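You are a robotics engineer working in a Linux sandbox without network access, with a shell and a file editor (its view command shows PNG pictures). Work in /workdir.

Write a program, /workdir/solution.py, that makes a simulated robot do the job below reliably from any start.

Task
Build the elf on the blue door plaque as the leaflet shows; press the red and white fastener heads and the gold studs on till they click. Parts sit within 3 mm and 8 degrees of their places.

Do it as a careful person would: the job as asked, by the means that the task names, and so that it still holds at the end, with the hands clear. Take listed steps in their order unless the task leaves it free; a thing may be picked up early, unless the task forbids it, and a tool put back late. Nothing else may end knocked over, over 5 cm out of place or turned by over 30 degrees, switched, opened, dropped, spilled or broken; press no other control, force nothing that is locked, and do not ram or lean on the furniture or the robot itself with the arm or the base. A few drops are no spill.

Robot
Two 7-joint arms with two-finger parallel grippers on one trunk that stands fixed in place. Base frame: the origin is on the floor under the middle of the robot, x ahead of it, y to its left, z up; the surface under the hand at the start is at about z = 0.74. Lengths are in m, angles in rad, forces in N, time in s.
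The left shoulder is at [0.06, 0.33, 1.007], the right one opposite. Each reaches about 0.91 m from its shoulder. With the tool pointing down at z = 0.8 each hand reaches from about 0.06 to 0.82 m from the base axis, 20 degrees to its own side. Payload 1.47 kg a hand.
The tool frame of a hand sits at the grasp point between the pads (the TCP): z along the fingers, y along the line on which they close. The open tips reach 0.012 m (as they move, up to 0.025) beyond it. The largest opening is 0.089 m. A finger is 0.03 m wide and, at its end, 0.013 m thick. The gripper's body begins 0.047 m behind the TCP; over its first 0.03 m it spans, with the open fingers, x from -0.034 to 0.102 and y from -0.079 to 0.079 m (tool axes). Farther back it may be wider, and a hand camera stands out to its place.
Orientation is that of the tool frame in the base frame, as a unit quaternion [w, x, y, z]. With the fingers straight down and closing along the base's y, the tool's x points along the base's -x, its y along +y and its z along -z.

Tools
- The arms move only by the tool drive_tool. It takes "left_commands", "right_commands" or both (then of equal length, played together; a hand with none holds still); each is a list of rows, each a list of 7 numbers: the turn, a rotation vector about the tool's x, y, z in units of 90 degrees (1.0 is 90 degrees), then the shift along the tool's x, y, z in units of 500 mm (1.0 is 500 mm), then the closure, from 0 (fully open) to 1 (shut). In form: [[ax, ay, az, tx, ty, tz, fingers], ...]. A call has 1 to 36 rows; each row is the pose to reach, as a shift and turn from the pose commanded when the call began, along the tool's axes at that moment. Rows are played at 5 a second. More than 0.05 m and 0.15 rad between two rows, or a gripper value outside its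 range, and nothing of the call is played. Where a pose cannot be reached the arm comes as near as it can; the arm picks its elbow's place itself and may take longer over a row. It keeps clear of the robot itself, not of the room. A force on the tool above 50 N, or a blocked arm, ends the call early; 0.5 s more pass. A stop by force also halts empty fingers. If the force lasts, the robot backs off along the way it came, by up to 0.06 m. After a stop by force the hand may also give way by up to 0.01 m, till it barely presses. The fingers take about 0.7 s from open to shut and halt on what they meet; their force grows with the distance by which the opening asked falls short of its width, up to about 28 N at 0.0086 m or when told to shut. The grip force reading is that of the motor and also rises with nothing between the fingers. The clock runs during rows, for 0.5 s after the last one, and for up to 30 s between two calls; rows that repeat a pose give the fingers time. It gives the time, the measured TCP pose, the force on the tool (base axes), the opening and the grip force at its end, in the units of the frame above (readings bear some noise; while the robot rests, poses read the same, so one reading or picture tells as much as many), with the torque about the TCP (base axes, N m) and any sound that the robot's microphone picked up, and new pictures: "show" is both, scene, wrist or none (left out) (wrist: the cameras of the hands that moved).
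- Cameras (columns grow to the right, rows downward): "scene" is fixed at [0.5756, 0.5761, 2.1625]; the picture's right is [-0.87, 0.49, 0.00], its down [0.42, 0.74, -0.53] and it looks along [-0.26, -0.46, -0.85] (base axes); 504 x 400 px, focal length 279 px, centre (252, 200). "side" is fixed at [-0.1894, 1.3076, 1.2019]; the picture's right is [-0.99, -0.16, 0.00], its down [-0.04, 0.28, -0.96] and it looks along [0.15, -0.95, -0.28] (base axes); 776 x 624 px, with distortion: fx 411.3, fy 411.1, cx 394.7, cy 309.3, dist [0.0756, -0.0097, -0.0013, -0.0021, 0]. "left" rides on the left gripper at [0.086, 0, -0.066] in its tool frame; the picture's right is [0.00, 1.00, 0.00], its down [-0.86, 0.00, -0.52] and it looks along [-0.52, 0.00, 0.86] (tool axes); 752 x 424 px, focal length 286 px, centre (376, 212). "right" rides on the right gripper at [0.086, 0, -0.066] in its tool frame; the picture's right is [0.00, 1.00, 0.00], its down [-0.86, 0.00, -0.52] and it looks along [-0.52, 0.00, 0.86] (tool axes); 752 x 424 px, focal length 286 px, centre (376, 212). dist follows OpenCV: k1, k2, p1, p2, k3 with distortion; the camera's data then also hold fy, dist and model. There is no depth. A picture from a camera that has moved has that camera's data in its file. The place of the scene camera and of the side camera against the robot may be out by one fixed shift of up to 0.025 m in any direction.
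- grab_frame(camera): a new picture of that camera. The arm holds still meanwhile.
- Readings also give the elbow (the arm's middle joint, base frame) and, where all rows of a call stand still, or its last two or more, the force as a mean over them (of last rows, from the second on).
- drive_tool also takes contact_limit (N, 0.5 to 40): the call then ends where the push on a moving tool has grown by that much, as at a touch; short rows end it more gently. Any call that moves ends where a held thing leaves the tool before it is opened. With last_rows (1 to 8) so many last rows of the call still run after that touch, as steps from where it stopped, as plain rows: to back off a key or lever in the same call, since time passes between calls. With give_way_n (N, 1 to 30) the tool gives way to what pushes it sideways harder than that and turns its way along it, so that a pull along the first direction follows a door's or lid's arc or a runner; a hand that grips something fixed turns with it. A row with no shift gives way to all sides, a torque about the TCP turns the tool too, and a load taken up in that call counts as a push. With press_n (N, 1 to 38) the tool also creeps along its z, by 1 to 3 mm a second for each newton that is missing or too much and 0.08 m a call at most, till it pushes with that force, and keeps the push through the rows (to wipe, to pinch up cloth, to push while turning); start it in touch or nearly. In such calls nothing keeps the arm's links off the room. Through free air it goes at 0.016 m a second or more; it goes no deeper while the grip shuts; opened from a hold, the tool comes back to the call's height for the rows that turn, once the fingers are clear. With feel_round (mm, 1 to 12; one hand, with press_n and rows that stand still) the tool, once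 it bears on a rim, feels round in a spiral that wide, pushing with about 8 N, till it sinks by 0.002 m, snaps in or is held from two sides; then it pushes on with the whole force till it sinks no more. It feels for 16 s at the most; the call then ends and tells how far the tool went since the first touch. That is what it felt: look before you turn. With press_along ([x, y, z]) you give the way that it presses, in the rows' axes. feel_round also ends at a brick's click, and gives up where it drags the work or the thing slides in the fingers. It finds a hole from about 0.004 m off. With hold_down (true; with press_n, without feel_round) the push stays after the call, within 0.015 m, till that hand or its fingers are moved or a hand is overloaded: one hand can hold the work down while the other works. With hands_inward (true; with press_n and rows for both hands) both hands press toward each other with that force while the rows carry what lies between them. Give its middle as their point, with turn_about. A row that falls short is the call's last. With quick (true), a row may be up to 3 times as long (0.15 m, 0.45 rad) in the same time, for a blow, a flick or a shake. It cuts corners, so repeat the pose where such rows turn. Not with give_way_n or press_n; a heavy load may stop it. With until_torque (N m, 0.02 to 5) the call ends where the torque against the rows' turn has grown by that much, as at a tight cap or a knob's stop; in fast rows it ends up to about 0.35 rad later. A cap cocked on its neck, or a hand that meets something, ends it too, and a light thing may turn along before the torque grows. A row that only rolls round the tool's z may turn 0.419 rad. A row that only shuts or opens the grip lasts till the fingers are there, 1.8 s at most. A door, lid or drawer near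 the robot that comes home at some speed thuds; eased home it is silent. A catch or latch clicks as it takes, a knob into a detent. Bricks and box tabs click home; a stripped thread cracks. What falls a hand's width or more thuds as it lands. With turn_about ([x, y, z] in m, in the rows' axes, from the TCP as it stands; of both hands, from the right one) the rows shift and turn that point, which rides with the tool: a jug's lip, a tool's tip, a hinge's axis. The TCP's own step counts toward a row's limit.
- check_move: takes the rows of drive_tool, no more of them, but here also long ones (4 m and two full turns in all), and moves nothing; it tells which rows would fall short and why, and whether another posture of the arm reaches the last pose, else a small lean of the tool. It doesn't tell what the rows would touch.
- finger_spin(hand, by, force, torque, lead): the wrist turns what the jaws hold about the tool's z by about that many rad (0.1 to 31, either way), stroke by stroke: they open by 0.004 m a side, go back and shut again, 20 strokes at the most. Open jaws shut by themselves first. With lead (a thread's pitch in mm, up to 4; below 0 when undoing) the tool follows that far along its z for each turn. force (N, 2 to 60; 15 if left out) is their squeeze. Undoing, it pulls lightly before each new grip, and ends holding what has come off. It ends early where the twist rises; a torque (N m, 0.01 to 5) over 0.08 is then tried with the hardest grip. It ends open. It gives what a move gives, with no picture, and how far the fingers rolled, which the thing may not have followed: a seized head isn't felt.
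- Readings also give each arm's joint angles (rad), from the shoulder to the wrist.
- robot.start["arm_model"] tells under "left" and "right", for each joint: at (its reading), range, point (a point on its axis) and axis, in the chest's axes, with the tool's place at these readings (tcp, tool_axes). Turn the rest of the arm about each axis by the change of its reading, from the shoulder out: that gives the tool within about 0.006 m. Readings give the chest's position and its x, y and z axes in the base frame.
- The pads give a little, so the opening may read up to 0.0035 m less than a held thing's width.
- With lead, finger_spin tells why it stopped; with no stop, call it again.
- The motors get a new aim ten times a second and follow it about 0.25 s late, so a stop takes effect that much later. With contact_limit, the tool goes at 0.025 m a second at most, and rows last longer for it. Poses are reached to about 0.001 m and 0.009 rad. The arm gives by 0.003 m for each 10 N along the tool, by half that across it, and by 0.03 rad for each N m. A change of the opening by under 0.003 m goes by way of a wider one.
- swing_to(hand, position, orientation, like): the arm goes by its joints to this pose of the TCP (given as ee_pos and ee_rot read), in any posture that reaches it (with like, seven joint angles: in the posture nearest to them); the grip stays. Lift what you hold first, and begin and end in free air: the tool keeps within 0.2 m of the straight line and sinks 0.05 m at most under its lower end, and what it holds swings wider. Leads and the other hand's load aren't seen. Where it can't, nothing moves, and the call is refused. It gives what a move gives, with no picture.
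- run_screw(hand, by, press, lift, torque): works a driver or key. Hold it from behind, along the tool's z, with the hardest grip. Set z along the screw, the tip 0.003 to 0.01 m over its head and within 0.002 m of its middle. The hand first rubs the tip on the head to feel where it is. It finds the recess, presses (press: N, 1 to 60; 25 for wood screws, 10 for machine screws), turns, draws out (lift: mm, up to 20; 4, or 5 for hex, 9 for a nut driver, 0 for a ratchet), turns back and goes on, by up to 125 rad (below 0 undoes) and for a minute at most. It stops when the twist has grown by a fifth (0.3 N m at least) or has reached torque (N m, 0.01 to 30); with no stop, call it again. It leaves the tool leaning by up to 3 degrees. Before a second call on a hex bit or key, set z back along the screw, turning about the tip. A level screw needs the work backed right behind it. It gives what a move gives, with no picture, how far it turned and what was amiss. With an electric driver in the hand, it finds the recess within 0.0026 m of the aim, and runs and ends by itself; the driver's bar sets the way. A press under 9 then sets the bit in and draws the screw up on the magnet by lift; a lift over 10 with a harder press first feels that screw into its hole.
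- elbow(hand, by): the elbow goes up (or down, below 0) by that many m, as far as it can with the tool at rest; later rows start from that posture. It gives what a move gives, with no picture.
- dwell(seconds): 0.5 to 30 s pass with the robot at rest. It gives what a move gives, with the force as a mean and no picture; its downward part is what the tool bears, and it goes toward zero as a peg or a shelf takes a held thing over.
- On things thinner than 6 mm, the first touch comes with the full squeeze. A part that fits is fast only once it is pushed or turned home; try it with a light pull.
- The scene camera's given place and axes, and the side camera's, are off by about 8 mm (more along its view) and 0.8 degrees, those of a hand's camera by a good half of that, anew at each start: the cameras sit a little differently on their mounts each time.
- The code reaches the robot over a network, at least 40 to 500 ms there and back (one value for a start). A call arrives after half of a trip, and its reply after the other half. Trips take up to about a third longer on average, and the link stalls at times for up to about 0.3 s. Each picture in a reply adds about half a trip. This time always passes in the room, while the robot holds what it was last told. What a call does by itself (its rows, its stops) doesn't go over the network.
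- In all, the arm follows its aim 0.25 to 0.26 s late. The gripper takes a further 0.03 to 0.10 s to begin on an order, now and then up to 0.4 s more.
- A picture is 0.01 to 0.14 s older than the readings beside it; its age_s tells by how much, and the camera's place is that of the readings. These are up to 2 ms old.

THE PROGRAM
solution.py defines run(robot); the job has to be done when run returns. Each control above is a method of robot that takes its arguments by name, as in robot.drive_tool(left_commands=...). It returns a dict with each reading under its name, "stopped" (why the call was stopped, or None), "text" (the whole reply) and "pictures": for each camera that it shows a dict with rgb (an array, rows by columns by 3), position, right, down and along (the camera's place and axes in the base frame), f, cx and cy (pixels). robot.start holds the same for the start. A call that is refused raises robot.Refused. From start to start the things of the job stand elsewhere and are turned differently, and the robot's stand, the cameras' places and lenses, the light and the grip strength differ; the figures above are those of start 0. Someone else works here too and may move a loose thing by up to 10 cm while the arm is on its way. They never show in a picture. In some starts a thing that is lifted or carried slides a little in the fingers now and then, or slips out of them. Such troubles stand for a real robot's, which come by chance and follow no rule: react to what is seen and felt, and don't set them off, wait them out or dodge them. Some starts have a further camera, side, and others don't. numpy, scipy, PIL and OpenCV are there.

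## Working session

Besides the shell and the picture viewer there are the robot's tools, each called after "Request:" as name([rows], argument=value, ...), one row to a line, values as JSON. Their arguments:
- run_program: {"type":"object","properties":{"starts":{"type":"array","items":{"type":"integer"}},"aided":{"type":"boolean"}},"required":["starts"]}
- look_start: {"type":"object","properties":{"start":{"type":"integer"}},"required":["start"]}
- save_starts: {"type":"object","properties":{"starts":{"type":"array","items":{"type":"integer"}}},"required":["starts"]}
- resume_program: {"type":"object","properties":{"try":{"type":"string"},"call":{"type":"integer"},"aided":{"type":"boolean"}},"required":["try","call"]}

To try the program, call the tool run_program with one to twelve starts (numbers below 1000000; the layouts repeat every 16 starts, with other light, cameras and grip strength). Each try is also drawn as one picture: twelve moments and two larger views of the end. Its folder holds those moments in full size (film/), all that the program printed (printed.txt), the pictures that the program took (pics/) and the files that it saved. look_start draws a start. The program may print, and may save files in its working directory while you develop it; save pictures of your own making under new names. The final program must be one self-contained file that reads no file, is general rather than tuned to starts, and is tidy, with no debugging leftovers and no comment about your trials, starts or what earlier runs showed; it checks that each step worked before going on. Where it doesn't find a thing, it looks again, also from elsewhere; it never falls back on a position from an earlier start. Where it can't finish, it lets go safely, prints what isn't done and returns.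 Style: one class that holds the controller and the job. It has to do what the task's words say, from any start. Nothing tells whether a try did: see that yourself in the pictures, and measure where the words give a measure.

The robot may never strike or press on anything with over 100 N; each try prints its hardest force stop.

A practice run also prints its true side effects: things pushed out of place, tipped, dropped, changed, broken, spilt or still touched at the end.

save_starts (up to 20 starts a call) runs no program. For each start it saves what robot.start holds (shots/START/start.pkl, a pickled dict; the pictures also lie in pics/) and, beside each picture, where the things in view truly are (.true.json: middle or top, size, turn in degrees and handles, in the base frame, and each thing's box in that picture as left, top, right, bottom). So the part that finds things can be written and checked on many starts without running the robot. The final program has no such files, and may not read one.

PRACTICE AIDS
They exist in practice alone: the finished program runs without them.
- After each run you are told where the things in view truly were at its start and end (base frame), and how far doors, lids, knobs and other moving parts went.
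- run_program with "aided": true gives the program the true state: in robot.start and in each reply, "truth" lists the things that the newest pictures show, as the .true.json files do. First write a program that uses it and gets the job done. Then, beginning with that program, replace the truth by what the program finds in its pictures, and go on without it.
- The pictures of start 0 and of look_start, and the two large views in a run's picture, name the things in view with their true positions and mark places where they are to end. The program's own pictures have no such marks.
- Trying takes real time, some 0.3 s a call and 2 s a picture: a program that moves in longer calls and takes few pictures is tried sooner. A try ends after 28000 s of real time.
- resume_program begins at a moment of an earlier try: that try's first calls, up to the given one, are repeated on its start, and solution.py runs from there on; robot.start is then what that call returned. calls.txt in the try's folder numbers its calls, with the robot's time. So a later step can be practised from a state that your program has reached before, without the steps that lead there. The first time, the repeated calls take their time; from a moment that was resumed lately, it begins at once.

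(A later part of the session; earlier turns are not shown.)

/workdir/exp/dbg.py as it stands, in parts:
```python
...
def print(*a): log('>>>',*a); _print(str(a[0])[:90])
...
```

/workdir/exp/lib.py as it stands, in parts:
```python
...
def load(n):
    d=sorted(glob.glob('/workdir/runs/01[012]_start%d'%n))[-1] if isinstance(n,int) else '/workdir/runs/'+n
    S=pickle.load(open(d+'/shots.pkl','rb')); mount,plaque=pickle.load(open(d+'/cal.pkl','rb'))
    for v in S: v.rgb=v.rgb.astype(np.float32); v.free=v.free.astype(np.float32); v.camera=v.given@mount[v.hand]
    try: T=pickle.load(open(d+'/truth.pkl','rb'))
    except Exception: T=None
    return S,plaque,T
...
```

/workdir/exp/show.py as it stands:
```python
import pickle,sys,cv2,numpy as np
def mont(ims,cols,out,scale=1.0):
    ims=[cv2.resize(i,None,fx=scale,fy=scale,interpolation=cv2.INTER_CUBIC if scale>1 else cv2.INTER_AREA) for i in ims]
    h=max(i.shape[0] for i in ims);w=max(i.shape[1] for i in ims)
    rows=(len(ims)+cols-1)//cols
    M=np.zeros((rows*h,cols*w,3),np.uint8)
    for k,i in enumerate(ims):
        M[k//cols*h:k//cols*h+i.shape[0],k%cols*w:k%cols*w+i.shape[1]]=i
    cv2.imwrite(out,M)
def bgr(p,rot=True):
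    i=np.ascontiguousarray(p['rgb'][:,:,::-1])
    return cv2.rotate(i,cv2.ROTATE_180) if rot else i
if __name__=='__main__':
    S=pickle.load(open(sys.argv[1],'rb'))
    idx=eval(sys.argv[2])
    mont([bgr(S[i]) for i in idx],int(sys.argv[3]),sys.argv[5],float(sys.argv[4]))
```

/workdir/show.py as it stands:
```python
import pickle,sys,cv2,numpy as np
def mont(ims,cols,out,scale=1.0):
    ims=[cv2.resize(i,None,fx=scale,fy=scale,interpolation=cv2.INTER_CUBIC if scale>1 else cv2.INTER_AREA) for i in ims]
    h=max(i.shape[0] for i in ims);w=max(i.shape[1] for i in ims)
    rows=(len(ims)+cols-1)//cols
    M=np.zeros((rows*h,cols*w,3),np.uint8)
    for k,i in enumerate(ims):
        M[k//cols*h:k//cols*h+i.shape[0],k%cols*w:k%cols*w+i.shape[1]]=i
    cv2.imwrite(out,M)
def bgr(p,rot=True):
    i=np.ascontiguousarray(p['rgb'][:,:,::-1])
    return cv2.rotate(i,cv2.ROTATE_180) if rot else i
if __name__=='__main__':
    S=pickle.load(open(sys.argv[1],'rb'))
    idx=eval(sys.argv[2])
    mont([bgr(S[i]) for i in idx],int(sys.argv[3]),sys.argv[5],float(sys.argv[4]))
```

```bash
cd /workdir && ls runs | tail -8 && ls runs/014_start1 && sed -e "s/'stops so far[^']*'//g" -e 's/"stops so far[^"]*"//g' runs/014_start1/log.txt | grep -v '^\[[0-9|]*\]   drive \[\] err [^a-z]*w [0-9.]*  *\[\]$' | cut -c1-190 | head -170
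```

```text
013_start35
013_start37
013_start40
013_start43
013_start47
014_start0
014_start1
014_start4
calls.txt
film
film.png
log.txt
pics
printed.txt
shots.pkl
solution.py
state.pkl
[0|2] SWING left [ 0.6 -0.4 -0.3  2.2 -0.1  1.3 -2.7] [ 0.8 -0.5 -0.4  2.2 -0.2  1.3 -2.7]
[0|4] SWING right [ 1.5 -0.4 -0.9  2.  -0.3  1.4 -2.4] [ 0.9 -0.3 -0.4  2.  -0.1  1.4 -2.6]
[4|30] SWING left [ 1.9  1.  -1.3  2.1  0.3  0.5  1.2] [ 1.5  0.4 -0.8  2.  -0.7  0.7  1.8]
[16|83] SWING right [ 2.3  0.6 -2.1  2.6  0.1  0.6  0.9] [-0.3 -0.3  0.4  2.6 -0.5  0.7  1.4]
[18|89] survey [601.3  75.6 754.    0.    0.  -89.5] thi1.00 thi1.00 sle1.00 sle1.00 han1.00 hea0.99 boo0.97 tun0.96 han0.96 boo0.89 red0.95 red0.94 whi0.93 whi0.93 red0.92 whi0.91 red0.88 g
[20|122] >>> Trying anew: the sleeve isn't where it was.
[22|132] round [ 474.7 -237.6  753.3] thi1.00 thi1.00 sle1.00 han1.00 hea0.99 boo0.97 tun0.96 han0.96 boo0.89 red0.94 whi0.93 whi0.91 red0.88 gol0.86 whi0.51 sle1.00 red0.94 red0.92 whi0.91 
[24|144] inspect sleeve 0.88 [ 473.5 -237.9  751.1] slope 6
[24|144] PLAN sleeve right 2.3 w 60.6 [139.8 -26.4  -0.8] -> right sleeve [-19.2 -20.    0. ] lift 0.5 0.3s
[25|152]  last 0.67 [-0.   0.3  0.2] [-0.   0.1 -0.3]
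[25|161]  held w 60.0 [ 0.   0.1 -0.8]
[26|168]  load 0.48 [-0.1  2.9  0.9  0.7  0.8 -2.9]
[26|168]  plaque [ 0.9 -0.7 -0.2  0.2]
[26|171]   drive [2, 6] err [ 0.3  0.6 16. ] w 60.0 stopped in row 5 ( 
[27|173]  load 0.50 [0.1 0.1 0.5 2.  0.4 2.8]
[27|173]  plaque [ 0.6 -0.6 -0.1  0.2]
[27|177]   drive [2, 6] err [1.  0.3 0.7] w 60.0  
[27|195] SWING left [ 1.6 -0.5 -1.9  2.3 -0.2  0.7 -1.5] [-0.3  0.  -0.1  2.2  0.4  1.  -1.9]
[29|198] inspect sleeve 0.67 [456.2 359.3 750.5] slope 3
[29|198] PLAN sleeve left 2.4 w 27.7 [-114.3  -18.    -2.9] -> left sleeve [120.1 -20.    0. ] lift 0.5 0.2s
[30|204]  last 0.83 [-0.5  0.2  0.7] [-0.1  0.8  1.5]
[30|212]  held w 28.1 [-0.3 -0.  -0.5]
[31|216]  load 0.72 [-0.6 -0.4 -0.1 -0.4  0.5  0.3]
[31|216]  plaque [-0.1  0.6 -0.3  0.1]
[31|221]   drive [2, 6] err [ 0.4 -0.9  0.1] w 28.1  
[33|234] inspect thigh 0.73 [454.4 259.1 750. ] slope 9
[33|234] PLAN thigh right 0.6 w 33.8 [-132.2    7.6    5.5] -> left thigh [164.2   0.    0. ] lift 0.5 0.3s
[34|237]  last 1.00 [0.4 0.6 0.1] [0.6 0.8 0.2]
[34|244]  held w 34.1 [ 0.9 -0.  -0.7]
[35|247]  load 0.80 [ 1.1  0.2  0.5  1.1 -0.1  2.4]
[35|247]  plaque [-1.1  0.2  0.3  0.1]
[35|252]   drive [2, 6] err [ 0.1 -0.4  1.2] w 34.1  
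[37|262] inspect thigh 0.68 [475.6 562.7 745.5] slope 4
[37|262] PLAN thigh left 2.3 w 34.0 [-76.7 -21.   -4.1] -> right thigh [-173.3  -20.     0. ] lift 0.5 0.2s
[38|266]  last 0.89 [-0.  -0.1 -0. ] [-0.1 -0.1 -0.1]
[38|274]  held w 34.2 [-0.7  0.1 -0.6]
[39|278]  load 0.70 [-1.2  1.   0.4 -2.6  0.9  0.1]
[39|278]  plaque [-1.1 -0.4 -0.1  0. ]
[39|282]   drive [2, 6] err [ 0.4 -0.1  0.2] w 34.2  
[41|289]  sits thigh True 0.82 [-0.9 -0.7  1.1  0.2 -0.2  0. ]
[41|289]  sits thigh True 0.82 [-0.2 -0.3  0.6 -0.5  0.   0.5]
[41|289]  sits sleeve True 0.77 [ 0.   0.3 -0.6 -0.1  0.2  0.3]
[41|289]  sits sleeve True 0.78 [ 0.9 -0.9 -1.3 -1.3  0.5 -0.2]
[43|298] inspect tunic 0.89 [ 643.9 -144.3  759. ] slope 7
[43|298] PLAN tunic right 0.6 w 14.0 [174.9   7.    0.3] -> tunic [-89.5   0.    0. ] lift 0.5 0.1s
[44|300]  last 0.83 [ 0.3 -0.2  0.1] [ 0.1 -0.1 -0.2]
[44|308]  held w 13.9 [0.1 0.  0.6]
[45|312]  load 0.65 [ 1.1  0.8  1.2  0.8 -1.2  0.5]
[45|312]  plaque [-0.5 -0.1  0.2  0. ]
[45|316]   drive [2, 6] err [0.3 0.3 0.8] w 13.9 stopped in row 8 ( 
[47|327]  sits tunic True 0.83 [-0.3  0.  -0.4 -0.2 -0.9  0.2]
[49|335] inspect boot (mirrored) 0.74 [611.3 269.6 751.1] slope 0
[49|335] PLAN boot (mirrored) left 1.7 w 58.2 [-135.8  -19.7   -0.1] -> left boot [-159.5  -20.     0. ] lift 0.5 0.2s
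[50|340]  last 0.82 [-0.1  0.2  0.5] [-0.1  0.1  0.2]
[50|348]  held w 58.9 [ 0.  -0.1 -0.2]
[51|350]  load 0.61 [-0.9  0.3  0.3  0.  -0.4 -0.6]
[51|350]  plaque [-1.5 -0.1 -0.3 -0. ]
[51|354]   drive [2, 6] err [0.7 0.5 1. ] w 58.9  
[53|362] inspect hand (mirrored) 0.69 [560.8 453.1 759.2] slope 3
[53|362] PLAN hand (mirrored) left 1.7 w 46.2 [126.8 -20.4   2.8] -> left hand [-179.5  -20.     0. ] lift 0.5 0.2s
[54|365]  last 0.82 [-0.2  0.4 -0.1] [0.1 0.2 0.4]
[54|373]  held w 45.8 [ 0.   0.2 -0.1]
[55|376]  load 0.79 [-1.7  1.7  0.7  0.6  1.6  1.7]
[55|376]  plaque None
[55|380]   drive [2, 6] err [1.1 0.1 0.7] w 45.2  
[57|390] inspect boot 0.70 [ 721.9 -326.9  758.9] slope 10
[57|390] PLAN boot right 1.8 w 58.2 [151.2   4.7  -1.7] -> right boot [-19.5  15.    0. ] lift 0.5 0.2s
[58|393]  last 0.93 [ 0.2 -0.6 -0.4] [-0.2 -0.3 -1.1]
[58|402]  held w 58.9 [0.1 0.4 0.4]
[59|408]  load 0.66 [ 0.1  1.8  0.7  0.4  0.1 -0.1]
[59|408]  plaque [-1.7 -0.2 -0.2  0.1]
[59|412]   drive [2, 6] err [-0.3  0.1  0.3] w 58.9  
[61|423] inspect hand 0.81 [ 610.9 -399.1  744.9] slope 1
[61|423] PLAN hand right 2.7 w 48.6 [-118.   -19.6    0.7] -> right hand [-109.5  -20.     0. ] lift 0.5 0.1s
[62|426]  last 0.95 [-0.6  0.4  0.4] [-0.5  0.  -0.2]
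[62|435]  held w 47.6 [-0.   0.  -0.2]
[63|438]  load 0.71 [-0.6  1.7  1.6  0.2  0.5  0.3]
[63|438]  plaque [-0.5 -1.1  0.4  0. ]
[63|442]   drive [2, 6] err [0.4 0.7 1.3] w 47.6  
[65|452]  sits boot True 0.89 [-0.4  0.4 -0.7  0.4 -0.2  0.3]
[65|452]  sits boot (mirrored) True 0.89 [-0.9  0.2 -0.5  0.8  0.3 -0.5]
[65|452]  sits hand True 0.75 [-1.1  0.7 -0.5  0.7 -0.9 -0.7]
[65|452]  sits hand (mirrored) True 0.79 [-0.4  0.9 -0.8  0.   0.1  0.8]
[67|464]  cap True 0.49 0.07 0.35 [ 408.6 -135.8  746. ] 0
[67|464] PLAN white fastener head left 0.2 w 14.0 [172.8   0.    0. ] -> white fastener head at the right elbow [45.5  0.   0. ] lift -0.3 0.8s
[68|469]  last 0.37 [ 0.  -0.2  0. ] [ 0.  -0.1  0. ]
[68|476]  held w 14.1 [ 0.8  0.  -0.4]
[69|481]  load 0.13 [0. 0. 0. 0. 0. 0.]
[69|481]  plaque [ 0.1 -0.4 -0.3  0. ]
[69|486]   drive [1, 6] err [0.5 0.2 3.7] w 14.1  ['heard: snap']
[71|506]  cap True 0.51 0.13 0.34 [ 699.  -253.2  752.9] 0
[71|506] PLAN white fastener head right 0.0 w 14.0 [-134.5    0.     0. ] -> white fastener head at the left knee [-89.5   0.    0. ] lift -0.3 0.9s
[72|511]  last 0.60 [ 0.4 -0.1  0.1] [ 0.2 -0.1 -0.2]
[72|519]  held w 13.9 [-0.2  0.  -0.1]
[73|522]  load 0.17 [0. 0. 0. 0. 0. 0.]
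[73|522]  plaque [-0.7 -0.3 -0.3 -0. ]
[73|526]   drive [1, 6] err [-1.3  0.5  4.2] w 13.9 stopped in row 11  ['heard: snap']
[75|540]  cap True 0.47 0.14 0.36 [ 622.9 -288.2  748. ] 0
[75|540] PLAN gold stud right 1.4 w 14.0 [76.3  0.   0. ] -> gold stud at the left ankle [-89.5   0.    0. ] lift -0.3 0.7s
[76|550]  last 0.29 [ 0.2  0.  -0. ] [ 0.1 -0.  -0.2]
[76|558]  held w 14.1 [ 0.   0.  -0.1]
[77|564]  load 0.05 [0. 0. 0. 0. 0. 0.]
[77|564]  plaque [-1.   0.1 -0.6 -0. ]
[77|569]   drive [1, 6] err [-0.1  0.8  5.2] w 14.1 stopped in row 10  
[77|571]   drive [1, 12] err [0.1 0.4 6.8] w 14.1  
[78|573]  load 0.10 [0. 0. 0. 0. 0. 0.]
[78|573]  plaque [-1.   0.2 -0.4 -0. ]
[78|578]   drive [1, 6] err [0.6 0.7 4.9] w 14.1 stopped in row 12  
[78|580]   drive [1, 12] err [0.5 0.9 6.4] w 14.1  
[79|582]  load 0.08 [0. 0. 0. 0. 0. 0.]
[79|582]  plaque [-0.9  0.1 -0.6 -0. ]
[79|587]   drive [1, 6] err [-0.7  1.4  0.6] w 14.1  
[79|588]   drive [1, 12] err [-0.2  0.2  1.1] w 14.1  ['heard: snap']
[81|603]  cap True 0.49 0.06 0.42 [ 608.8 -375.8  744.9] 0
[81|603] PLAN gold stud right 1.3 w 14.0 [92.7  0.   0. ] -> gold stud at the right ankle [-134.5    0.     0. ] lift -0.3 0.3s
[82|607]  last 0.65 [0.  1.1 0. ] [0.1 0.3 1. ]
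[82|615]  held w 14.6 [0.  0.  0.1]
[83|619]  load 0.24 [-0.1  0.  -0.   0.  -0.   0. ]
[83|619]  plaque [-1.4 -0.8  0.4  0.1]
[83|624]   drive [1, 6] err [-1.1  0.1  2.6] w 13.8 stopped in row 13  ['heard: snap']
[85|638]  cap True 0.61 0.23 0.42 [ 810.  -222.4  741.9] 0
[85|638] PLAN red fastener head left inf w 14.0 [-129.3    0.  -180. ] -> red fastener head at the right shoulder [ 90.5   0.  180. ] lift -0.3 1.4s
[85|638] >>> Trying anew: there is no way to take the red fastener head to its seat.
[87|645] round [ 807.  -223.1  749. ] hea0.99 red0.88 red0.90 red0.91 whi0.86 red0.94 whi0.88 red0.55
[89|655]  cap True 0.60 0.26 0.43 [ 809.9 -222.5  741.5] 0
[89|655] PLAN red fastener head left inf w 14.0 [-48.6  -0.  180. ] -> red fastener head at the right shoulder [ 90.5   0.  180. ] lift -0.3 0.8s
[89|655] >>> Trying anew: there is no way to take the red fastener head to its seat.
[91|662] round [ 811.5 -221.6  749. ] hea0.99 red0.88 red0.90 red0.91 whi0.86 red0.94 whi0.87 red0.67
[93|671]  cap True 0.60 0.27 0.44 [ 809.8 -221.   746. ] 0
[93|671] PLAN red fastener head right 1.1 w 14.0 [168.5  20.    0. ] -> red fastener head at the right shoulder [-74.5  20.    0. ] lift -0.3 1.1s
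[94|676]  last 0.74 [ 0.  -0.5 -0.1] [-0.  -0.1 -0.3]
[94|684]  held w 13.8 [ 0.4  0.  -0.5]
[95|688]  load 0.09 [0. 0. 0. 0. 0. 0.]
[95|688]  plaque [ 0.9 -0.2  0.2  0.1]
[95|692]   drive [1, 6] err [0.5 0.3 8.5] w 13.8 stopped in row 8 ( 
[96|694]  load 0.07 [0. 0. 0. 0. 0. 0.]
[96|694]  plaque [ 0.7 -0.1  0.1  0.1]
[96|698]   drive [1, 6] err [-1.6  1.4  2.7] w 13.8 stopped in row 12  ['heard: snap']
[98|712]  cap True 0.64 0.28 0.41 [ 547.9 -218.8  752.4] 0
[98|712] PLAN red fastener head right 0.5 w 14.0 [-146.6    0.     0. ] -> red fastener head at the left hip [-44.5   0.    0. ] lift -0.3 0.6s
[99|718]  last 0.78 [-0.4 -0.5 -0.2] [-0.  -0.1  0.4]
[99|725]  held w 13.6 [-0.1  0.   0.6]
[100|729]  load 0.03 [0. 0. 0. 0. 0. 0.]
[100|729]  plaque [ 0.2  0.2 -0.1  0.1]
[100|733]   drive [1, 6] err [0.8 0.8 9.9] w 13.6 stopped in row 8 ( 
[101|735]  load 0.02 [0. 0. 0. 0. 0. 0.]
[101|735]  plaque [0.  0.2 0.  0.1]
[101|739]   drive [1, 6] err [0.6 0.2 9.7] w 13.6 stopped in row 9 ( 
[102|741]  load 0.02 [0. 0. 0. 0. 0. 0.]
[102|741]  plaque [0.1 0.1 0.2 0.1]
[102|745]   drive [1, 6] err [1.  0.8 9.4] w 13.6 stopped in row 7 ( 
[102|745] >>> Trying anew: the red fastener head at the left hip doesn't go on.
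[102|755]   drive [15, 3] err [-0.6  0.9  0.9] w 13.6 stopped in row 5 ( 
[104|764]  cap True 0.58 0.21 0.43 [510.6 166.3 761.3] 0
[104|764] PLAN red fastener head right 0.0 w 14.0 [-23.2   0.    0. ] -> red fastener head at the left hip [-44.5   0.    0. ] lift -0.3 1.1s
[105|771]  last 0.72 [0.3 0.1 0.2] [0.1 0.1 0.4]
[105|779]  held w 12.7 [ 0.   0.  -1.1]
[106|780]  load 0.05 [0. 0. 0. 0. 0. 0.]
[106|780]  plaque [-0.1  0.1 -0.1  0.1]
[106|784]   drive [1, 6] err [-0.1 -1.   5.1] w 12.4 stopped in row 10  ['heard: snap']
[108|798]  cap True 0.53 0.19 0.40 [ 533.8 -339.   752.2] 0
[108|798] PLAN red fastener head right 0.5 w 14.0 [-176.5  -10.     0. ] -> red fastener head at the right hip [-89.5 -10.    0. ] lift -0.3 0.5s
[109|804]  last 0.81 [-0.5  0.1 -0.2] [-0.1  0.   0.4]
[109|811]  held w 13.5 [ 0.8  0.  -0.7]
[110|815]  load 0.09 [0. 0. 0. 0. 0. 0.]
[110|815]  plaque [ 0.  -0.9 -0.3  0.1]
[110|819]   drive [1, 6] err [-0.2  1.1  4.4] w 13.5 stopped in row 12  ['heard: snap']
[112|831]  cap True 0.45 0.15 0.38 [ 541.5 -298.1  756.2] 0
[112|831] PLAN white fastener head right 0.5 w 14.0 [176.7 -10.    0. ] -> white fastener head at the right knee [150.5 -10.    0. ] lift -0.3 0.6s
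[113|836]  last 0.38 [-1.9 -0.  -0. ] [-0.  -0.   0.1]
```

```bash
cd /workdir && cat exp/lib.py | head -80; ./py -c "
import pickle
s=pickle.load(open('shots/0/start.pkl','rb'))
import pprint
pprint.pprint(s['arm_model'],width=200,compact=True)
print(s.keys())
" 2>&1 | cut -c1-250
```

```text
import glob,pickle,time
exec(''.join(open(f).read() for f in sorted(glob.glob('/workdir/src/*.py')) if int(f.split('/')[-1][:2])<40))
np.set_printoptions(precision=2,suppress=True,linewidth=200)
def oldview(p,he):
    M=np.stack([p['right'],p['down'],p['along']],1); U,_,Vt=np.linalg.svd(M)
    v=Record(rgb=p['rgb'].astype(np.float32),f=p['f'],centre=np.array([p['cx'],p['cy']])-.5,camera=pose(U@Vt,p['position'])@nudge(he),tool=pose(p['tcp'][1],p['tcp'][0]),opening=p.get('width',.089))
    v.free=free_mask(v); return v
def draw(v,fits=(),scale=1,box=None):
    im=np.clip(v.rgb[...,::-1],0,255).astype(np.uint8).copy()
    for c in cv2.findContours((v.free>.5).astype(np.uint8),cv2.RETR_LIST,cv2.CHAIN_APPROX_NONE)[0]: cv2.polylines(im,[c],True,(0,255,255))
    im=cv2.resize(im,None,fx=scale,fy=scale,interpolation=cv2.INTER_CUBIC)
    for d,T in fits:
        e=edge_offsets(v,d,T,2)
        for u,ok in zip((project(v,apply(T,d.points))+.5)*scale-.5,e.found&(abs(e.offset)<.9)): cv2.circle(im,tuple(np.int32(np.clip(u,-1e4,1e4)+.5)),max(scale//2-1,0),(255,0,0) if ok else (255,0,255),-1)
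    if box is not None:
        c=np.int32(np.clip(box[0],box[1],np.array(v.rgb.shape[1::-1])-box[1])*scale); r=box[1]*scale; im=im[c[1]-r:c[1]+r,c[0]-r:c[0]+r]
    return im
import sys; sys.path.insert(0,"/workdir/exp")
from show import mont
def load(n):
    d=sorted(glob.glob('/workdir/runs/01[012]_start%d'%n))[-1] if isinstance(n,int) else '/workdir/runs/'+n
    S=pickle.load(open(d+'/shots.pkl','rb')); mount,plaque=pickle.load(open(d+'/cal.pkl','rb'))
    for v in S: v.rgb=v.rgb.astype(np.float32); v.free=v.free.astype(np.float32); v.camera=v.given@mount[v.hand]
    try: T=pickle.load(open(d+'/truth.pkl','rb'))
    except Exception: T=None
    return S,plaque,T
K6=np.array([1e3,1e3,1e3,57.3,57.3,57.3])
def loadn(n):
    S,P,T=load(n)
    if not hasattr(S[0],'gain'):
      for h in P:
        cs=[]
        for v in S:
            if v.tag=='cal' and v.hand==h:
                u=project(v,apply(P[h],np.array([(0,0),(0,-20),(15,-10),(-15,10),(0,20),(-20,-20)])*MM)); ok=sample(v.free,u)>.9
                if ok.any(): cs.append(np.median(sample(cv2.blur(v.rgb,(3,3)),u)[ok],0))
        g=np.float32((105,122,159))/np.median(cs,0)
        for v in S:
            if v.hand==h:
                v.rgb=v.rgb*np.float32(g); d=(P['left'][:3,3]+P['right'][:3,3])/2; d[2]=PLAQUE_Z; d=d-P[h][:3,3]; v.camera=moved(v.camera,d); v.tool=moved(v.tool,d)
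      d=(P['left'][:3,3]+P['right'][:3,3])/2; P={h:flat_pose(d[0],d[1],PLAQUE_Z,yaw_of(P[h])) for h in P}
    return S,P,T
def u8(a): return np.ascontiguousarray(np.clip(a[...,::-1],0,255).astype(np.uint8))
def load2(n):
    d=sorted(glob.glob('/workdir/runs/*_start%d'%n))[-1] if isinstance(n,int) else '/workdir/runs/'+n
    S=pickle.load(open(d+'/shots.pkl','rb')); st=Record(**pickle.load(open(d+'/state.pkl','rb'))); st.dir=d
    class L:
        tags=[v.tag for v in S]; raw=S
        def __len__(s): return len(S)
        def __getitem__(s,i):
            v=Record(**vars(S[i])); h=v.hand; v.rgb=v.rgb*st.gain[h]; dl=st.shift[h]-v.shift; v.camera=moved(v.given@st.mount[h],dl); v.tool=moved(v.tool,dl); v.free=free_mask(v); return v
        def of(s,*tags): return [s[i] for i,t in enumerate(s.tags) if t in tags]
    return L(),st
def load3(name):
    d=sorted(glob.glob('/workdir/runs/*_start%d'%name))[-1] if isinstance(name,int) else '/workdir/runs/'+name
    S=pickle.load(open(d+'/shots.pkl','rb')); st=Record(**pickle.load(open(d+'/state.pkl','rb'))); st.dir=d
    F=sorted((f for f in glob.glob(d+'/pics/*.png') if '/000_' not in f),key=lambda f:int(f.split('/')[-1].split('_')[0])); assert len(F)==len(S),(len(F),len(S))
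    class L:
        tags=[v.tag for v in S]; raw=S
        def __len__(s): return len(S)
        def __getitem__(s,i):
            v=Record(**vars(S[i])); h=v.hand; v.rgb=cv2.imread(F[i])[...,::-1]*st.gain[h]; dl=st.shift[h]-v.shift; v.camera=moved(v.given@st.mount[h],dl); v.tool=moved(v.tool,dl); v.free=free_mask(v); return v
    return L(),st
SH={s.name:s for s in DRAWINGS+list(CAPS.values())}
{'left': {'at': [1.0657, -0.40614, -0.38903, 2.06001, -0.15132, 1.46171, -2.41955],
          'axis': [[0.0, 0.0, -1.0], [0.8752, 0.4838, 0.0], [0.1912, -0.3458, -0.9186], [0.6412, 0.7526, -0.1498], [-0.7458, 0.6571, 0.109], [0.6611, 0.7503, 0.0001], [0.0, -0.0001, 1.0]],
          'point': [[0.06, 0.33, 0.0], [0.06, 0.33, 0.0], [0.004, 0.4313, 0.2692], [0.043, 0.4019, 0.2884], [0.3124, 0.1801, 0.3272], [0.3124, 0.1801, 0.3272], [0.3695, 0.1298, 0.2302]],
          'range': [[-3.05433, 3.05433], [-2.02458, 2.05949], [-3.05433, 3.05433], [-0.05236, 3.15905], [-3.05433, 3.05433], [-1.65806, 3.10669], [-3.05433, 3.05433]],
          'slides': [False, False, False, False, False, False, False],
          'tcp': [0.3695, 0.1298, 0.0804],
          'tool_axes': [[-1.0, 0.0002, 0.0], [0.0002, 1.0, 0.0001], [0.0, 0.0001, -1.0]]},
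 'right': {'at': [1.409, -0.52063, -0.84509, 2.15094, -0.38956, 1.36991, -2.42496],
           'axis': [[0.0, 0.0, 1.0], [-0.9869, 0.1611, 0.0], [-0.0802, -0.4909, 0.8675], [-0.5504, 0.7474, 0.3721], [0.739, 0.6435, -0.1994], [-0.6567, 0.7541, -0.0001], [0.0002, 0.0, -1.0]],
           'point': [[0.06, -0.33, 0.0], [0.06, -0.33, 0.0], [0.0365, -0.4738, 0.2542], [0.0801, -0.4503, 0.2715], [0.3634, -0.2427, 0.2735], [0.3634, -0.2427, 0.2735], [0.4207, -0.1928, 0.1765]],
           'range': [[-3.05433, 3.05433], [-2.02458, 2.05949], [-3.05433, 3.05433], [-0.05236, 3.15905], [-3.05433, 3.05433], [-1.65806, 3.10669], [-3.05433, 3.05433]],
           'slides': [False, False, False, False, False, False, False],
           'tcp': [0.4207, -0.1928, 0.0267],
           'tool_axes': [[-1.0, 0.0001, -0.0002], [0.0001, 1.0, 0.0], [0.0002, 0.0, -1.0]]}}
dict_keys(['stopped', 'text', 't', 'left_ee_pos', 'left_ee_rot', 'left_force', 'left_moment', 'left_gripper_width', 'left_gripper_force', 'left_joint angles', 'left_elbow', 'right_ee_pos', 'right_ee_rot', 'right_force', 'right_moment', 'right_gripper
```

```bash
cd /workdir && cl(){ sed -e "s/'stops so far[^']*'//g" -e 's/"stops so far[^"]*"//g' $1 | cut -c1-170; }; cl runs/014_start4/log.txt | awk -F'[|\\]]' '$2>=640 && $2<=1130' | head -90; grep -n -i "force" runs/014_start4/calls.txt | head
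```

```text
[77|646]  held w 14.4 [ 0.4  0.  -0.1]
[78|653]  load 0.15 [0. 0. 0. 0. 0. 0.]
[78|653]  plaque [ 0.  -0.4 -0.  -0.1]
[78|659]   drive [1, 6] err [-1.7  0.6  3.2] w 14.4  ['heard: snap']
[80|678]  cap True 0.55 -0.08 0.41 [ 552.6 -124.4  746.6] 0
[80|678] PLAN gold stud left 3.5 w 14.0 [64.6  0.   0. ] -> gold stud at the right ankle [32.2  0.   0. ] lift -0.3 0.4s
[81|684]  last 0.61 [-0.1 -0.3 -0. ] [-0.  -0.1 -0.2]
[81|689]   drive [15, 3] err [ 0.4 -0.3  1.4] w 21.5 stopped in row 6 ( 
[81|690]   drive [] err [ 0.6 -0.3  4.9] w 0.1 stopped in row 2 ( []
[81|692]   drive [] err [ 0.2 -0.2  0.1] w 20.6  []
[81|692] >>> Trying anew: the fingers have no proper hold of the gold stud.
[81|694]   drive [] err [ 0.7  0.6 -2.7] w 20.6  []
[81|695]   drive [] err [-0.9 -0.8  0.6] w 20.6  []
[81|701]   drive [] err [-0.2  1.2 -1.3] w 20.6  []
[81|704]   drive [] err [-2.2  1.5  1.8] w 88.5  []
[82|707]   drive [] err [ 1.2  1.3 -0.8] w 88.5  []
[83|707] round [ 555.4 -122.2  749. ] hea0.99 whi0.80 whi0.55 whi0.87 red0.93 red0.92 whi0.89 whi0.81 gol0.81
[83|718]   drive [] err [ 2.  -3.4 -0.4] w 88.5  []
[83|723]   drive [] err [1.3 0.7 0.4] w 88.9  []
[84|725]   drive [] err [-0.3 -0.3  0.6] w 88.9  []
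[85|725]  cap True 0.61 0.28 0.34 [ 512.3 -169.1  752.2] 0
[85|725] PLAN white fastener head left 0.0 w 14.0 [120.   0.   0.] -> white fastener head at the left elbow [122.2   0.    0. ] lift -0.3 1.4s
[85|731]   drive [] err [ 0.5 -0.6 -2. ] w 20.2  []
[86|731]  last 0.61 [-0.1  0.   0.1] [-0.  0. -0.]
[86|734]   drive [15, 4] err [ 0.2 -0.2  0.5] w 20.2  []
[86|736]   drive [15, 3] err [-0.1  0.3  0.1] w 20.2  []
[86|738]   drive [] err [0.  0.  0.1] w 13.7  []
[86|740]   drive [] err [ 0.4 -0.3  0.3] w 13.7  []
[86|741]   drive [] err [-0.4  0.6 -0.4] w 13.7  []
[86|741]  held w 13.7 [-0.3  0.  -0.2]
[86|744]   drive [] err [-1.1  1.4  0.5] w 13.7  []
[87|744]  load 0.26 [-1.1 -0.  -0.1  0.   0.  -0. ]
[87|744]  plaque [-0.4 -0.1  0.2  0.1]
[87|746]   drive [15] err [ 0.4 -0.3  0.1] w 13.7  []
[87|750]   drive [1, 6] err [ 0.6 -0.6  3.2] w 13.7 stopped in row 13  ['heard: snap', ]
[87|751]   drive [] err [-0.1  0.  -0.1] w 20.9  []
[87|752]   drive [] err [ 0.8  0.9 -0. ] w 20.9  []
[87|760]   drive [] err [-0.8 -1.1 -0.5] w 88.8  []
[88|762]   drive [] err [ 0.  -0.3  0.4] w 88.8  []
[89|762]  cap True 0.56 -0.10 0.43 [ 554.3 -124.9  746.2] 0
[89|762] PLAN gold stud left inf w 14.0 [ 40.3   0.  180. ] -> gold stud at the right ankle [  92.2    0.  -180. ] lift -0.3 2.1s
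[89|762] >>> Trying anew: there is no way to take the gold stud to its seat.
[89|772]   drive [] err [ 0.4  0.2 -0.6] w 88.8  []
[89|776]   drive [] err [ 1.   0.9 -0.2] w 88.5  []
[90|778]   drive [] err [ 1.4 -0.   0.7] w 88.5  []
[91|778] round [ 553.9 -126.   749. ] hea0.99 whi0.80 whi0.55 whi0.87 red0.92 red0.91 whi0.90 gol0.80
[91|786]   drive [] err [-4.1  0.1 -0.1] w 88.5  []
[91|791]   drive [] err [ 0.2  1.  -0.6] w 88.8  []
[92|793]   drive [] err [-0.2 -0.7  0.6] w 88.8  []
[93|793]  cap True 0.57 -0.08 0.41 [ 554.4 -125.1  746. ] 0
[93|793] PLAN gold stud left 10.2 w 14.0 [88.1 40.   0. ] -> gold stud at the right ankle [77.2 40.   0. ] lift -0.3 2.8s
[93|801]   drive [] err [-0.7 -0.3  0.9] w 20.9  []
[94|801]  last 0.72 [ 0.3  0.1 -0. ] [0.3 0.  0.6]
[94|804]   drive [15, 4] err [ 0.6  0.  -0.7] w 20.9  []
[94|806]   drive [15, 3] err [ 0.1 -0.3  0.3] w 20.9  []
[94|808]   drive [] err [0.1 0.  0.1] w 14.5  []
[94|809]   drive [] err [-0.5 -1.  -0.5] w 14.5  []
[94|811]   drive [] err [0.6 0.8 0.7] w 14.5  []
[94|811]  held w 14.5 [ 0.2  0.  -0.3]
[94|813]   drive [] err [ 0.8  0.4 -0.5] w 14.5  []
[95|813]  load 0.29 [0.3 0.1 0.  0.  0.  0. ]
[95|813]  plaque [-0.9 -0.5 -0.3  0.1]
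[95|815]   drive [15] err [-0.3 -0.2 -0.5] w 14.5  []
[95|818]   drive [1, 6] err [0.9 0.2 4. ] w 14.5 stopped in row 12  ['heard: snap', ]
[95|820]   drive [] err [0. 0. 0.] w 21.4  []
[95|821]   drive [] err [ 0.2  0.4 -0.4] w 21.4  []
[95|828]   drive [] err [1.6 0.8 0.1] w 88.8  []
[96|831]   drive [] err [-0.  -2.1  0.2] w 88.8  []
[97|831]  cap False 0.09 -0.22 0.09 [620.7 504.4 745.4] 0
[97|831] >>> Trying anew: the white fastener head isn't where it was.
[97|835]   drive [] err [-0.9  2.8  0.5] w 88.8  []
[98|837]   drive [] err [ 2.4  0.  -0.2] w 88.8  []
[99|837] round [621.3 506.  749. ] hea0.99 whi0.80 whi0.87 red0.92 red0.91
[99|844]   drive [] err [-2.9 -0.3  1.4] w 88.8  []
[99|848]   drive [] err [ 1.4  0.  -0.6] w 88.5  []
[100|850]   drive [] err [-1.4  0.5  0.7] w 88.5  []
[101|850]  cap True 0.60 0.26 0.38 [ 522.3 -413.6  752.5] 0
[101|850] PLAN white fastener head right 0.5 w 14.0 [174.7 -10.    0. ] -> white fastener head at the right elbow [ 92.2 -10.   -0. ] lift -0.3 1.2s
[101|857]   drive [] err [ 0.6 -0.5  1.3] w 20.1  []
[102|857]  last 0.53 [-0.  -0.1  0.1] [-0. -0.  0.]
[102|860]   drive [15, 4] err [-0.  -0.  -0.4] w 20.1  []
[102|862]   drive [15, 3] err [-0.2 -0.  -0.1] w 20.1  []
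[102|864]   drive [] err [0.1 0.1 0.2] w 13.9  []
[102|865]   drive [] err [-0.1  0.1 -0.5] w 13.9  []
[102|867]   drive [] err [0.2 0.6 0.7] w 13.9  []
[102|867]  held w 13.9 [-0.1  0.  -0.1]
[102|870]   drive [] err [-2.3  0.  -1.9] w 13.9  []
[103|870]  load 0.24 [-0.6 -0.1 -0.  -0.   0.  -0. ]
[103|870]  plaque [-0.1 -0.5  0.1 -0.1]
[103|872]   drive [15] err [-0.1 -0.6 -0.6] w 13.9  []
```

```bash
cd /workdir && sed -n 1,12p runs/014_start0/calls.txt | cut -c1-200;  cl(){ sed -e "s/'stops so far[^']*'//g" -e 's/"stops so far[^"]*"//g' $1 | cut -c1-170; }; cl runs/014_start0/log.txt | head -60
```

```text
1 1.1 s drive_tool
2 2.3 s swing_to
3 3.5 s drive_tool
4 5.0 s swing_to
5 10.3 s drive_tool
6 13.0 s drive_tool
7 17.7 s drive_tool
8 20.2 s drive_tool
9 20.4 s grab_frame
10 25.1 s drive_tool
11 25.3 s grab_frame
12 28.8 s drive_tool
[0|2] SWING left [ 1.1 -0.4 -0.4  2.1 -0.2  1.5 -2.4] [ 0.8 -0.4 -0.1  2.1 -0.1  1.4 -2.5]
[0|5] SWING right [ 1.4 -0.5 -0.8  2.1 -0.4  1.4 -2.4] [ 0.8 -0.3 -0.4  2.2 -0.1  1.3 -2.7]
[18|84] survey [552.   24.5 754.   -0.   -0.  -90.1] thi1.00 thi1.00 han0.98 hea0.98 boo0.98 sle0.95 sle0.95 han0.95 boo0.90 tun0.87 red0.92 red0.92 red0.91 gol0.89 whi0.
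[19|115] SWING right [ 1.2 -1.1 -1.6  2.4 -0.9  1.  -1. ] [-0.1 -0.1 -0.3  2.4  0.4  0.9 -1.9]
[20|116] inspect sleeve 0.93 [ 416.9 -376.4  752.3] slope 3
[20|116] PLAN sleeve right 1.3 w 27.7 [171.  -21.    3.5] -> right sleeve [-99.8 -20.   -0. ] lift 0.5 0.3s
[21|121]  last 0.92 [0.9 0.1 0.2] [-0.  -0.  -0.6]
[21|128]   drive [] err [0.7 0.3 1. ] w 0.0 stopped in row 2 ( 
[21|129] >>> Trying anew: the fingers have no proper hold of the sleeve.
[23|135] round [ 417.  -376.6  751.5] thi1.00 thi1.00 han0.98 hea0.98 boo0.98 sle0.95 han0.95 boo0.90 tun0.87 red0.92 red0.92 gol0.89 red0.83 whi0.58 whi0.53 sle0.97 red0
[24|149] SWING left [-1.3 -0.7  1.6  2.5  0.6  0.7  1.2] [ 0.  -0.2  0.2  2.4 -0.4  0.9  1.9]
[25|151] inspect thigh 0.99 [393.6 331.6 745.3] slope 0
[25|151] PLAN thigh left 1.0 w 63.7 [158.6 -19.7   0.2] -> right thigh [106.1 -20.   -0. ] lift 0.5 0.2s
[26|156]  last 0.99 [ 0.1 -0.1  0.3] [-0.  -0.   0.1]
[26|164]  held w 64.5 [ 0.   0.7 -0.8]
[27|167]  load 0.80 [ 0.8 -1.2  0.7  1.3  0.2 -0.5]
[27|167]  plaque [ 0.  -0.  -0.3 -0. ]
[27|172]   drive [2, 6] err [ 0.8 -0.9  0.5] w 64.5  
[29|184] inspect thigh 0.97 [428.6 458.  754.1] slope 18
[29|184] PLAN thigh left 1.2 w 63.8 [-148.6   -6.    11. ] -> left thigh [ 73.6 -20.    0. ] lift 0.5 0.2s
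[30|188]  last 1.00 [0.  0.1 0.4] [-0.   0.   0.2]
[30|197]  held w 64.5 [-0.  -0.2 -0.3]
[31|203]  load 0.74 [-1.2  1.6  0.4  0.2  0.5 -0.9]
[31|203]  plaque [-0.1 -0.1 -0.3 -0.1]
[31|208]   drive [2, 6] err [ 0.6 -1.5  0.9] w 64.5  
[33|221] inspect sleeve 0.85 [ 411.8 -407.1  752. ] slope 3
[33|221] PLAN sleeve right 0.7 w 27.8 [165.7 -20.3  -3.7] -> right sleeve [-99.8 -20.    0. ] lift 0.5 0.4s
[34|226]  last 0.91 [ 0.6 -0.1  0.2] [ 0.   0.  -0.2]
[34|234]  held w 28.5 [-0.  -0.  -0.1]
[35|238]  load 0.83 [ 2.1  1.3  0.7 -2.4 -0.4 -0.2]
[35|238]  plaque [ 0.  -0.3  0.2  0.3]
[35|242]   drive [2, 6] err [ 0.4 -0.  17.6] w 28.5 stopped in row 5 ( 
[36|244]  load 0.82 [ 0.2  0.3  0.1 -0.5  0.1 -0.1]
[36|244]  plaque [ 0.  -0.2  0.3  0.3]
[36|248]   drive [2, 6] err [ 0.1 -0.  17.5] w 28.5 stopped in row 4 ( 
[37|250]  load 0.82 [ 0.1 -0.3 -0.   0.3  0.6  0.1]
[37|250]  plaque [ 0.7 -0.5  0.3  0.1]
[37|254]   drive [2, 6] err [ 0.5  0.5 17.7] w 28.5 stopped in row 4 ( 
[37|254] >>> Trying anew: the right sleeve doesn't go on.
[37|261]   drive [15, 3] err [ 0.3 -0.6 -0.5] w 28.5 stopped in row 5 ( 
[39|274] inspect sleeve 0.88 [490.3 -53.2 759.2] slope 2
[39|274] PLAN sleeve left 1.1 w 27.7 [39.4 16.  -1.3] -> right sleeve [80.2 15.   0. ] lift 0.5 0.3s
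[40|279]  last 0.96 [-0.1 -0.1  0.1] [ 0. -0.  0.]
[40|288]  held w 28.3 [ 0.1  0.  -0.1]
[41|290]  load 0.66 [-1.4 -1.1  1.1  0.5 -0.9  0.1]
[41|290]  plaque [ 0.6 -0.5  0.  -0.2]
[41|295]   drive [2, 6] err [ 0.6 -0.3  0.4] w 28.3  
[43|303] inspect sleeve 1.00 [768.7  19.6 745.5] slope 1
[43|303] PLAN sleeve left 3.0 w 60.6 [-177.6   43.8   -0.3] -> left sleeve [-160.4   45.     0. ] lift 0.5 0.2s
[44|306]  last 0.99 [-0.1 -0.2  0.2] [-0.  -0.1  0. ]
[44|316]  held w 60.4 [-0.  -0.1 -0. ]
[45|318]  load 0.88 [-0.9 -0.2  0.7  0.3 -2.5  0.1]
[45|318]  plaque [ 0.4 -0.5 -0.3 -0.2]
[45|323]   drive [2, 6] err [ 0.8 -0.4  1.9] w 60.4  
[47|331]  sits thigh True 0.85 [ 1.1 -0.1 -0.9 -0.5 -0.4  0.9]
[47|331]  sits thigh True 0.85 [ 0.3  0.2 -0.2 -1.2 -0.3  0.4]
[47|331]  sits sleeve True 0.78 [ 0.3 -0.6  0.  -0.2 -0.  -0.3]
[47|331]  sits sleeve True 0.85 [-1.1  0.4  0.3 -0.6 -0.9  0.4]
[49|340] inspect tunic 0.73 [ 620.3 -232.1  760.8] slope 1
[49|340] PLAN tunic right 0.5 w 14.0 [-176.6    0.3   -0.6] -> tunic [-90.1   0.    0. ] lift 0.5 0.2s
```

```bash
cd /workdir && cat exp/vn.py; cat py; T=200 ./py exp/vn.py 014_start4 last 110 3 4 2>&1 | tail -3
```

```text
# vn.py run what size scale cols [shot numbers]
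exec(open('exp/lib.py').read())
run=sys.argv[1]; S,st=load3(int(run) if run.isdigit() else run); what=sys.argv[2].split(','); r=int(sys.argv[3]); sc=float(sys.argv[4]); only=list(map(int,sys.argv[6:])); ims=[]
for k in st.notes:
    if k['what'] not in what or (only and k['n'] not in only): continue
    sh=SH[k['name']]
    if not only and sh.flat!=(r>45): continue
    for i in ([k['n']-2,k['n']-1] if k['what'] in('cap','sits') else [k['n']-1]):
        v=S[i]; P=k['pose']; u=np.int32(project(v,apply(P,sh.middle))+.5); big=cv2.copyMakeBorder(u8(v.rgb**.7*5.3),200,200,200,200,0)
        im=cv2.resize(big[u[1]-r+200:u[1]+r+200,u[0]-r+200:u[0]+r+200],None,fx=sc,fy=sc,interpolation=cv2.INTER_CUBIC)
        for Q,col in((P,(255,0,0)),(k.get('fit'),(0,255,255))):
            if Q is None: continue
            H=project(v,apply(Q,sh.points[::2])) if sh.flat else cv2.convexHull(np.float32(project(v,apply(Q,CAP_BODY))))[:,0]
            for q in (H-u+r+.5)*sc-.5: cv2.circle(im,tuple(np.int32(q+.5)),1 if not sh.flat else 0,col,-1)
        cv2.putText(im,'%d %s'%(k['n'],k['what']),(1,12),0,.45,(0,255,0)); ims.append(im)
mont(ims,int(sys.argv[5]),'v/a.png'); print(len(ims))
#!/bin/bash
# bounded python
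ulimit -v 2600000; export OMP_NUM_THREADS=1 OPENBLAS_NUM_THREADS=1; exec timeout ${T:-300} python3 -u "$@"
9
```

```bash
cd /workdir && T=200 ./py exp/vn.py 014_start4 last,cap 44 3.5 5 80 81 89 93 94 2>&1 | tail -3
```

```text
8
```

View /workdir/v/a.png

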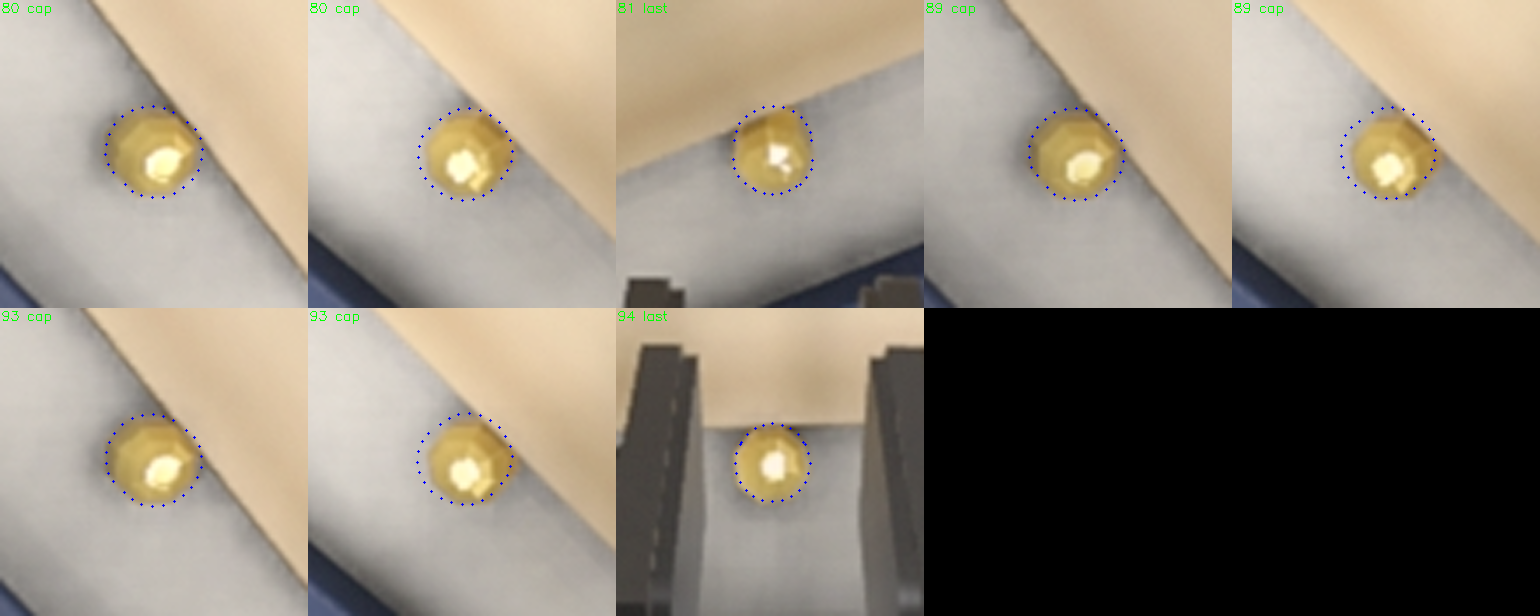

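```bash
cd /workdir && T=200 ./py exp/vn.py 014_start1 load 36 3.5 6 2>&1 | tail -3
```

```text
19
```

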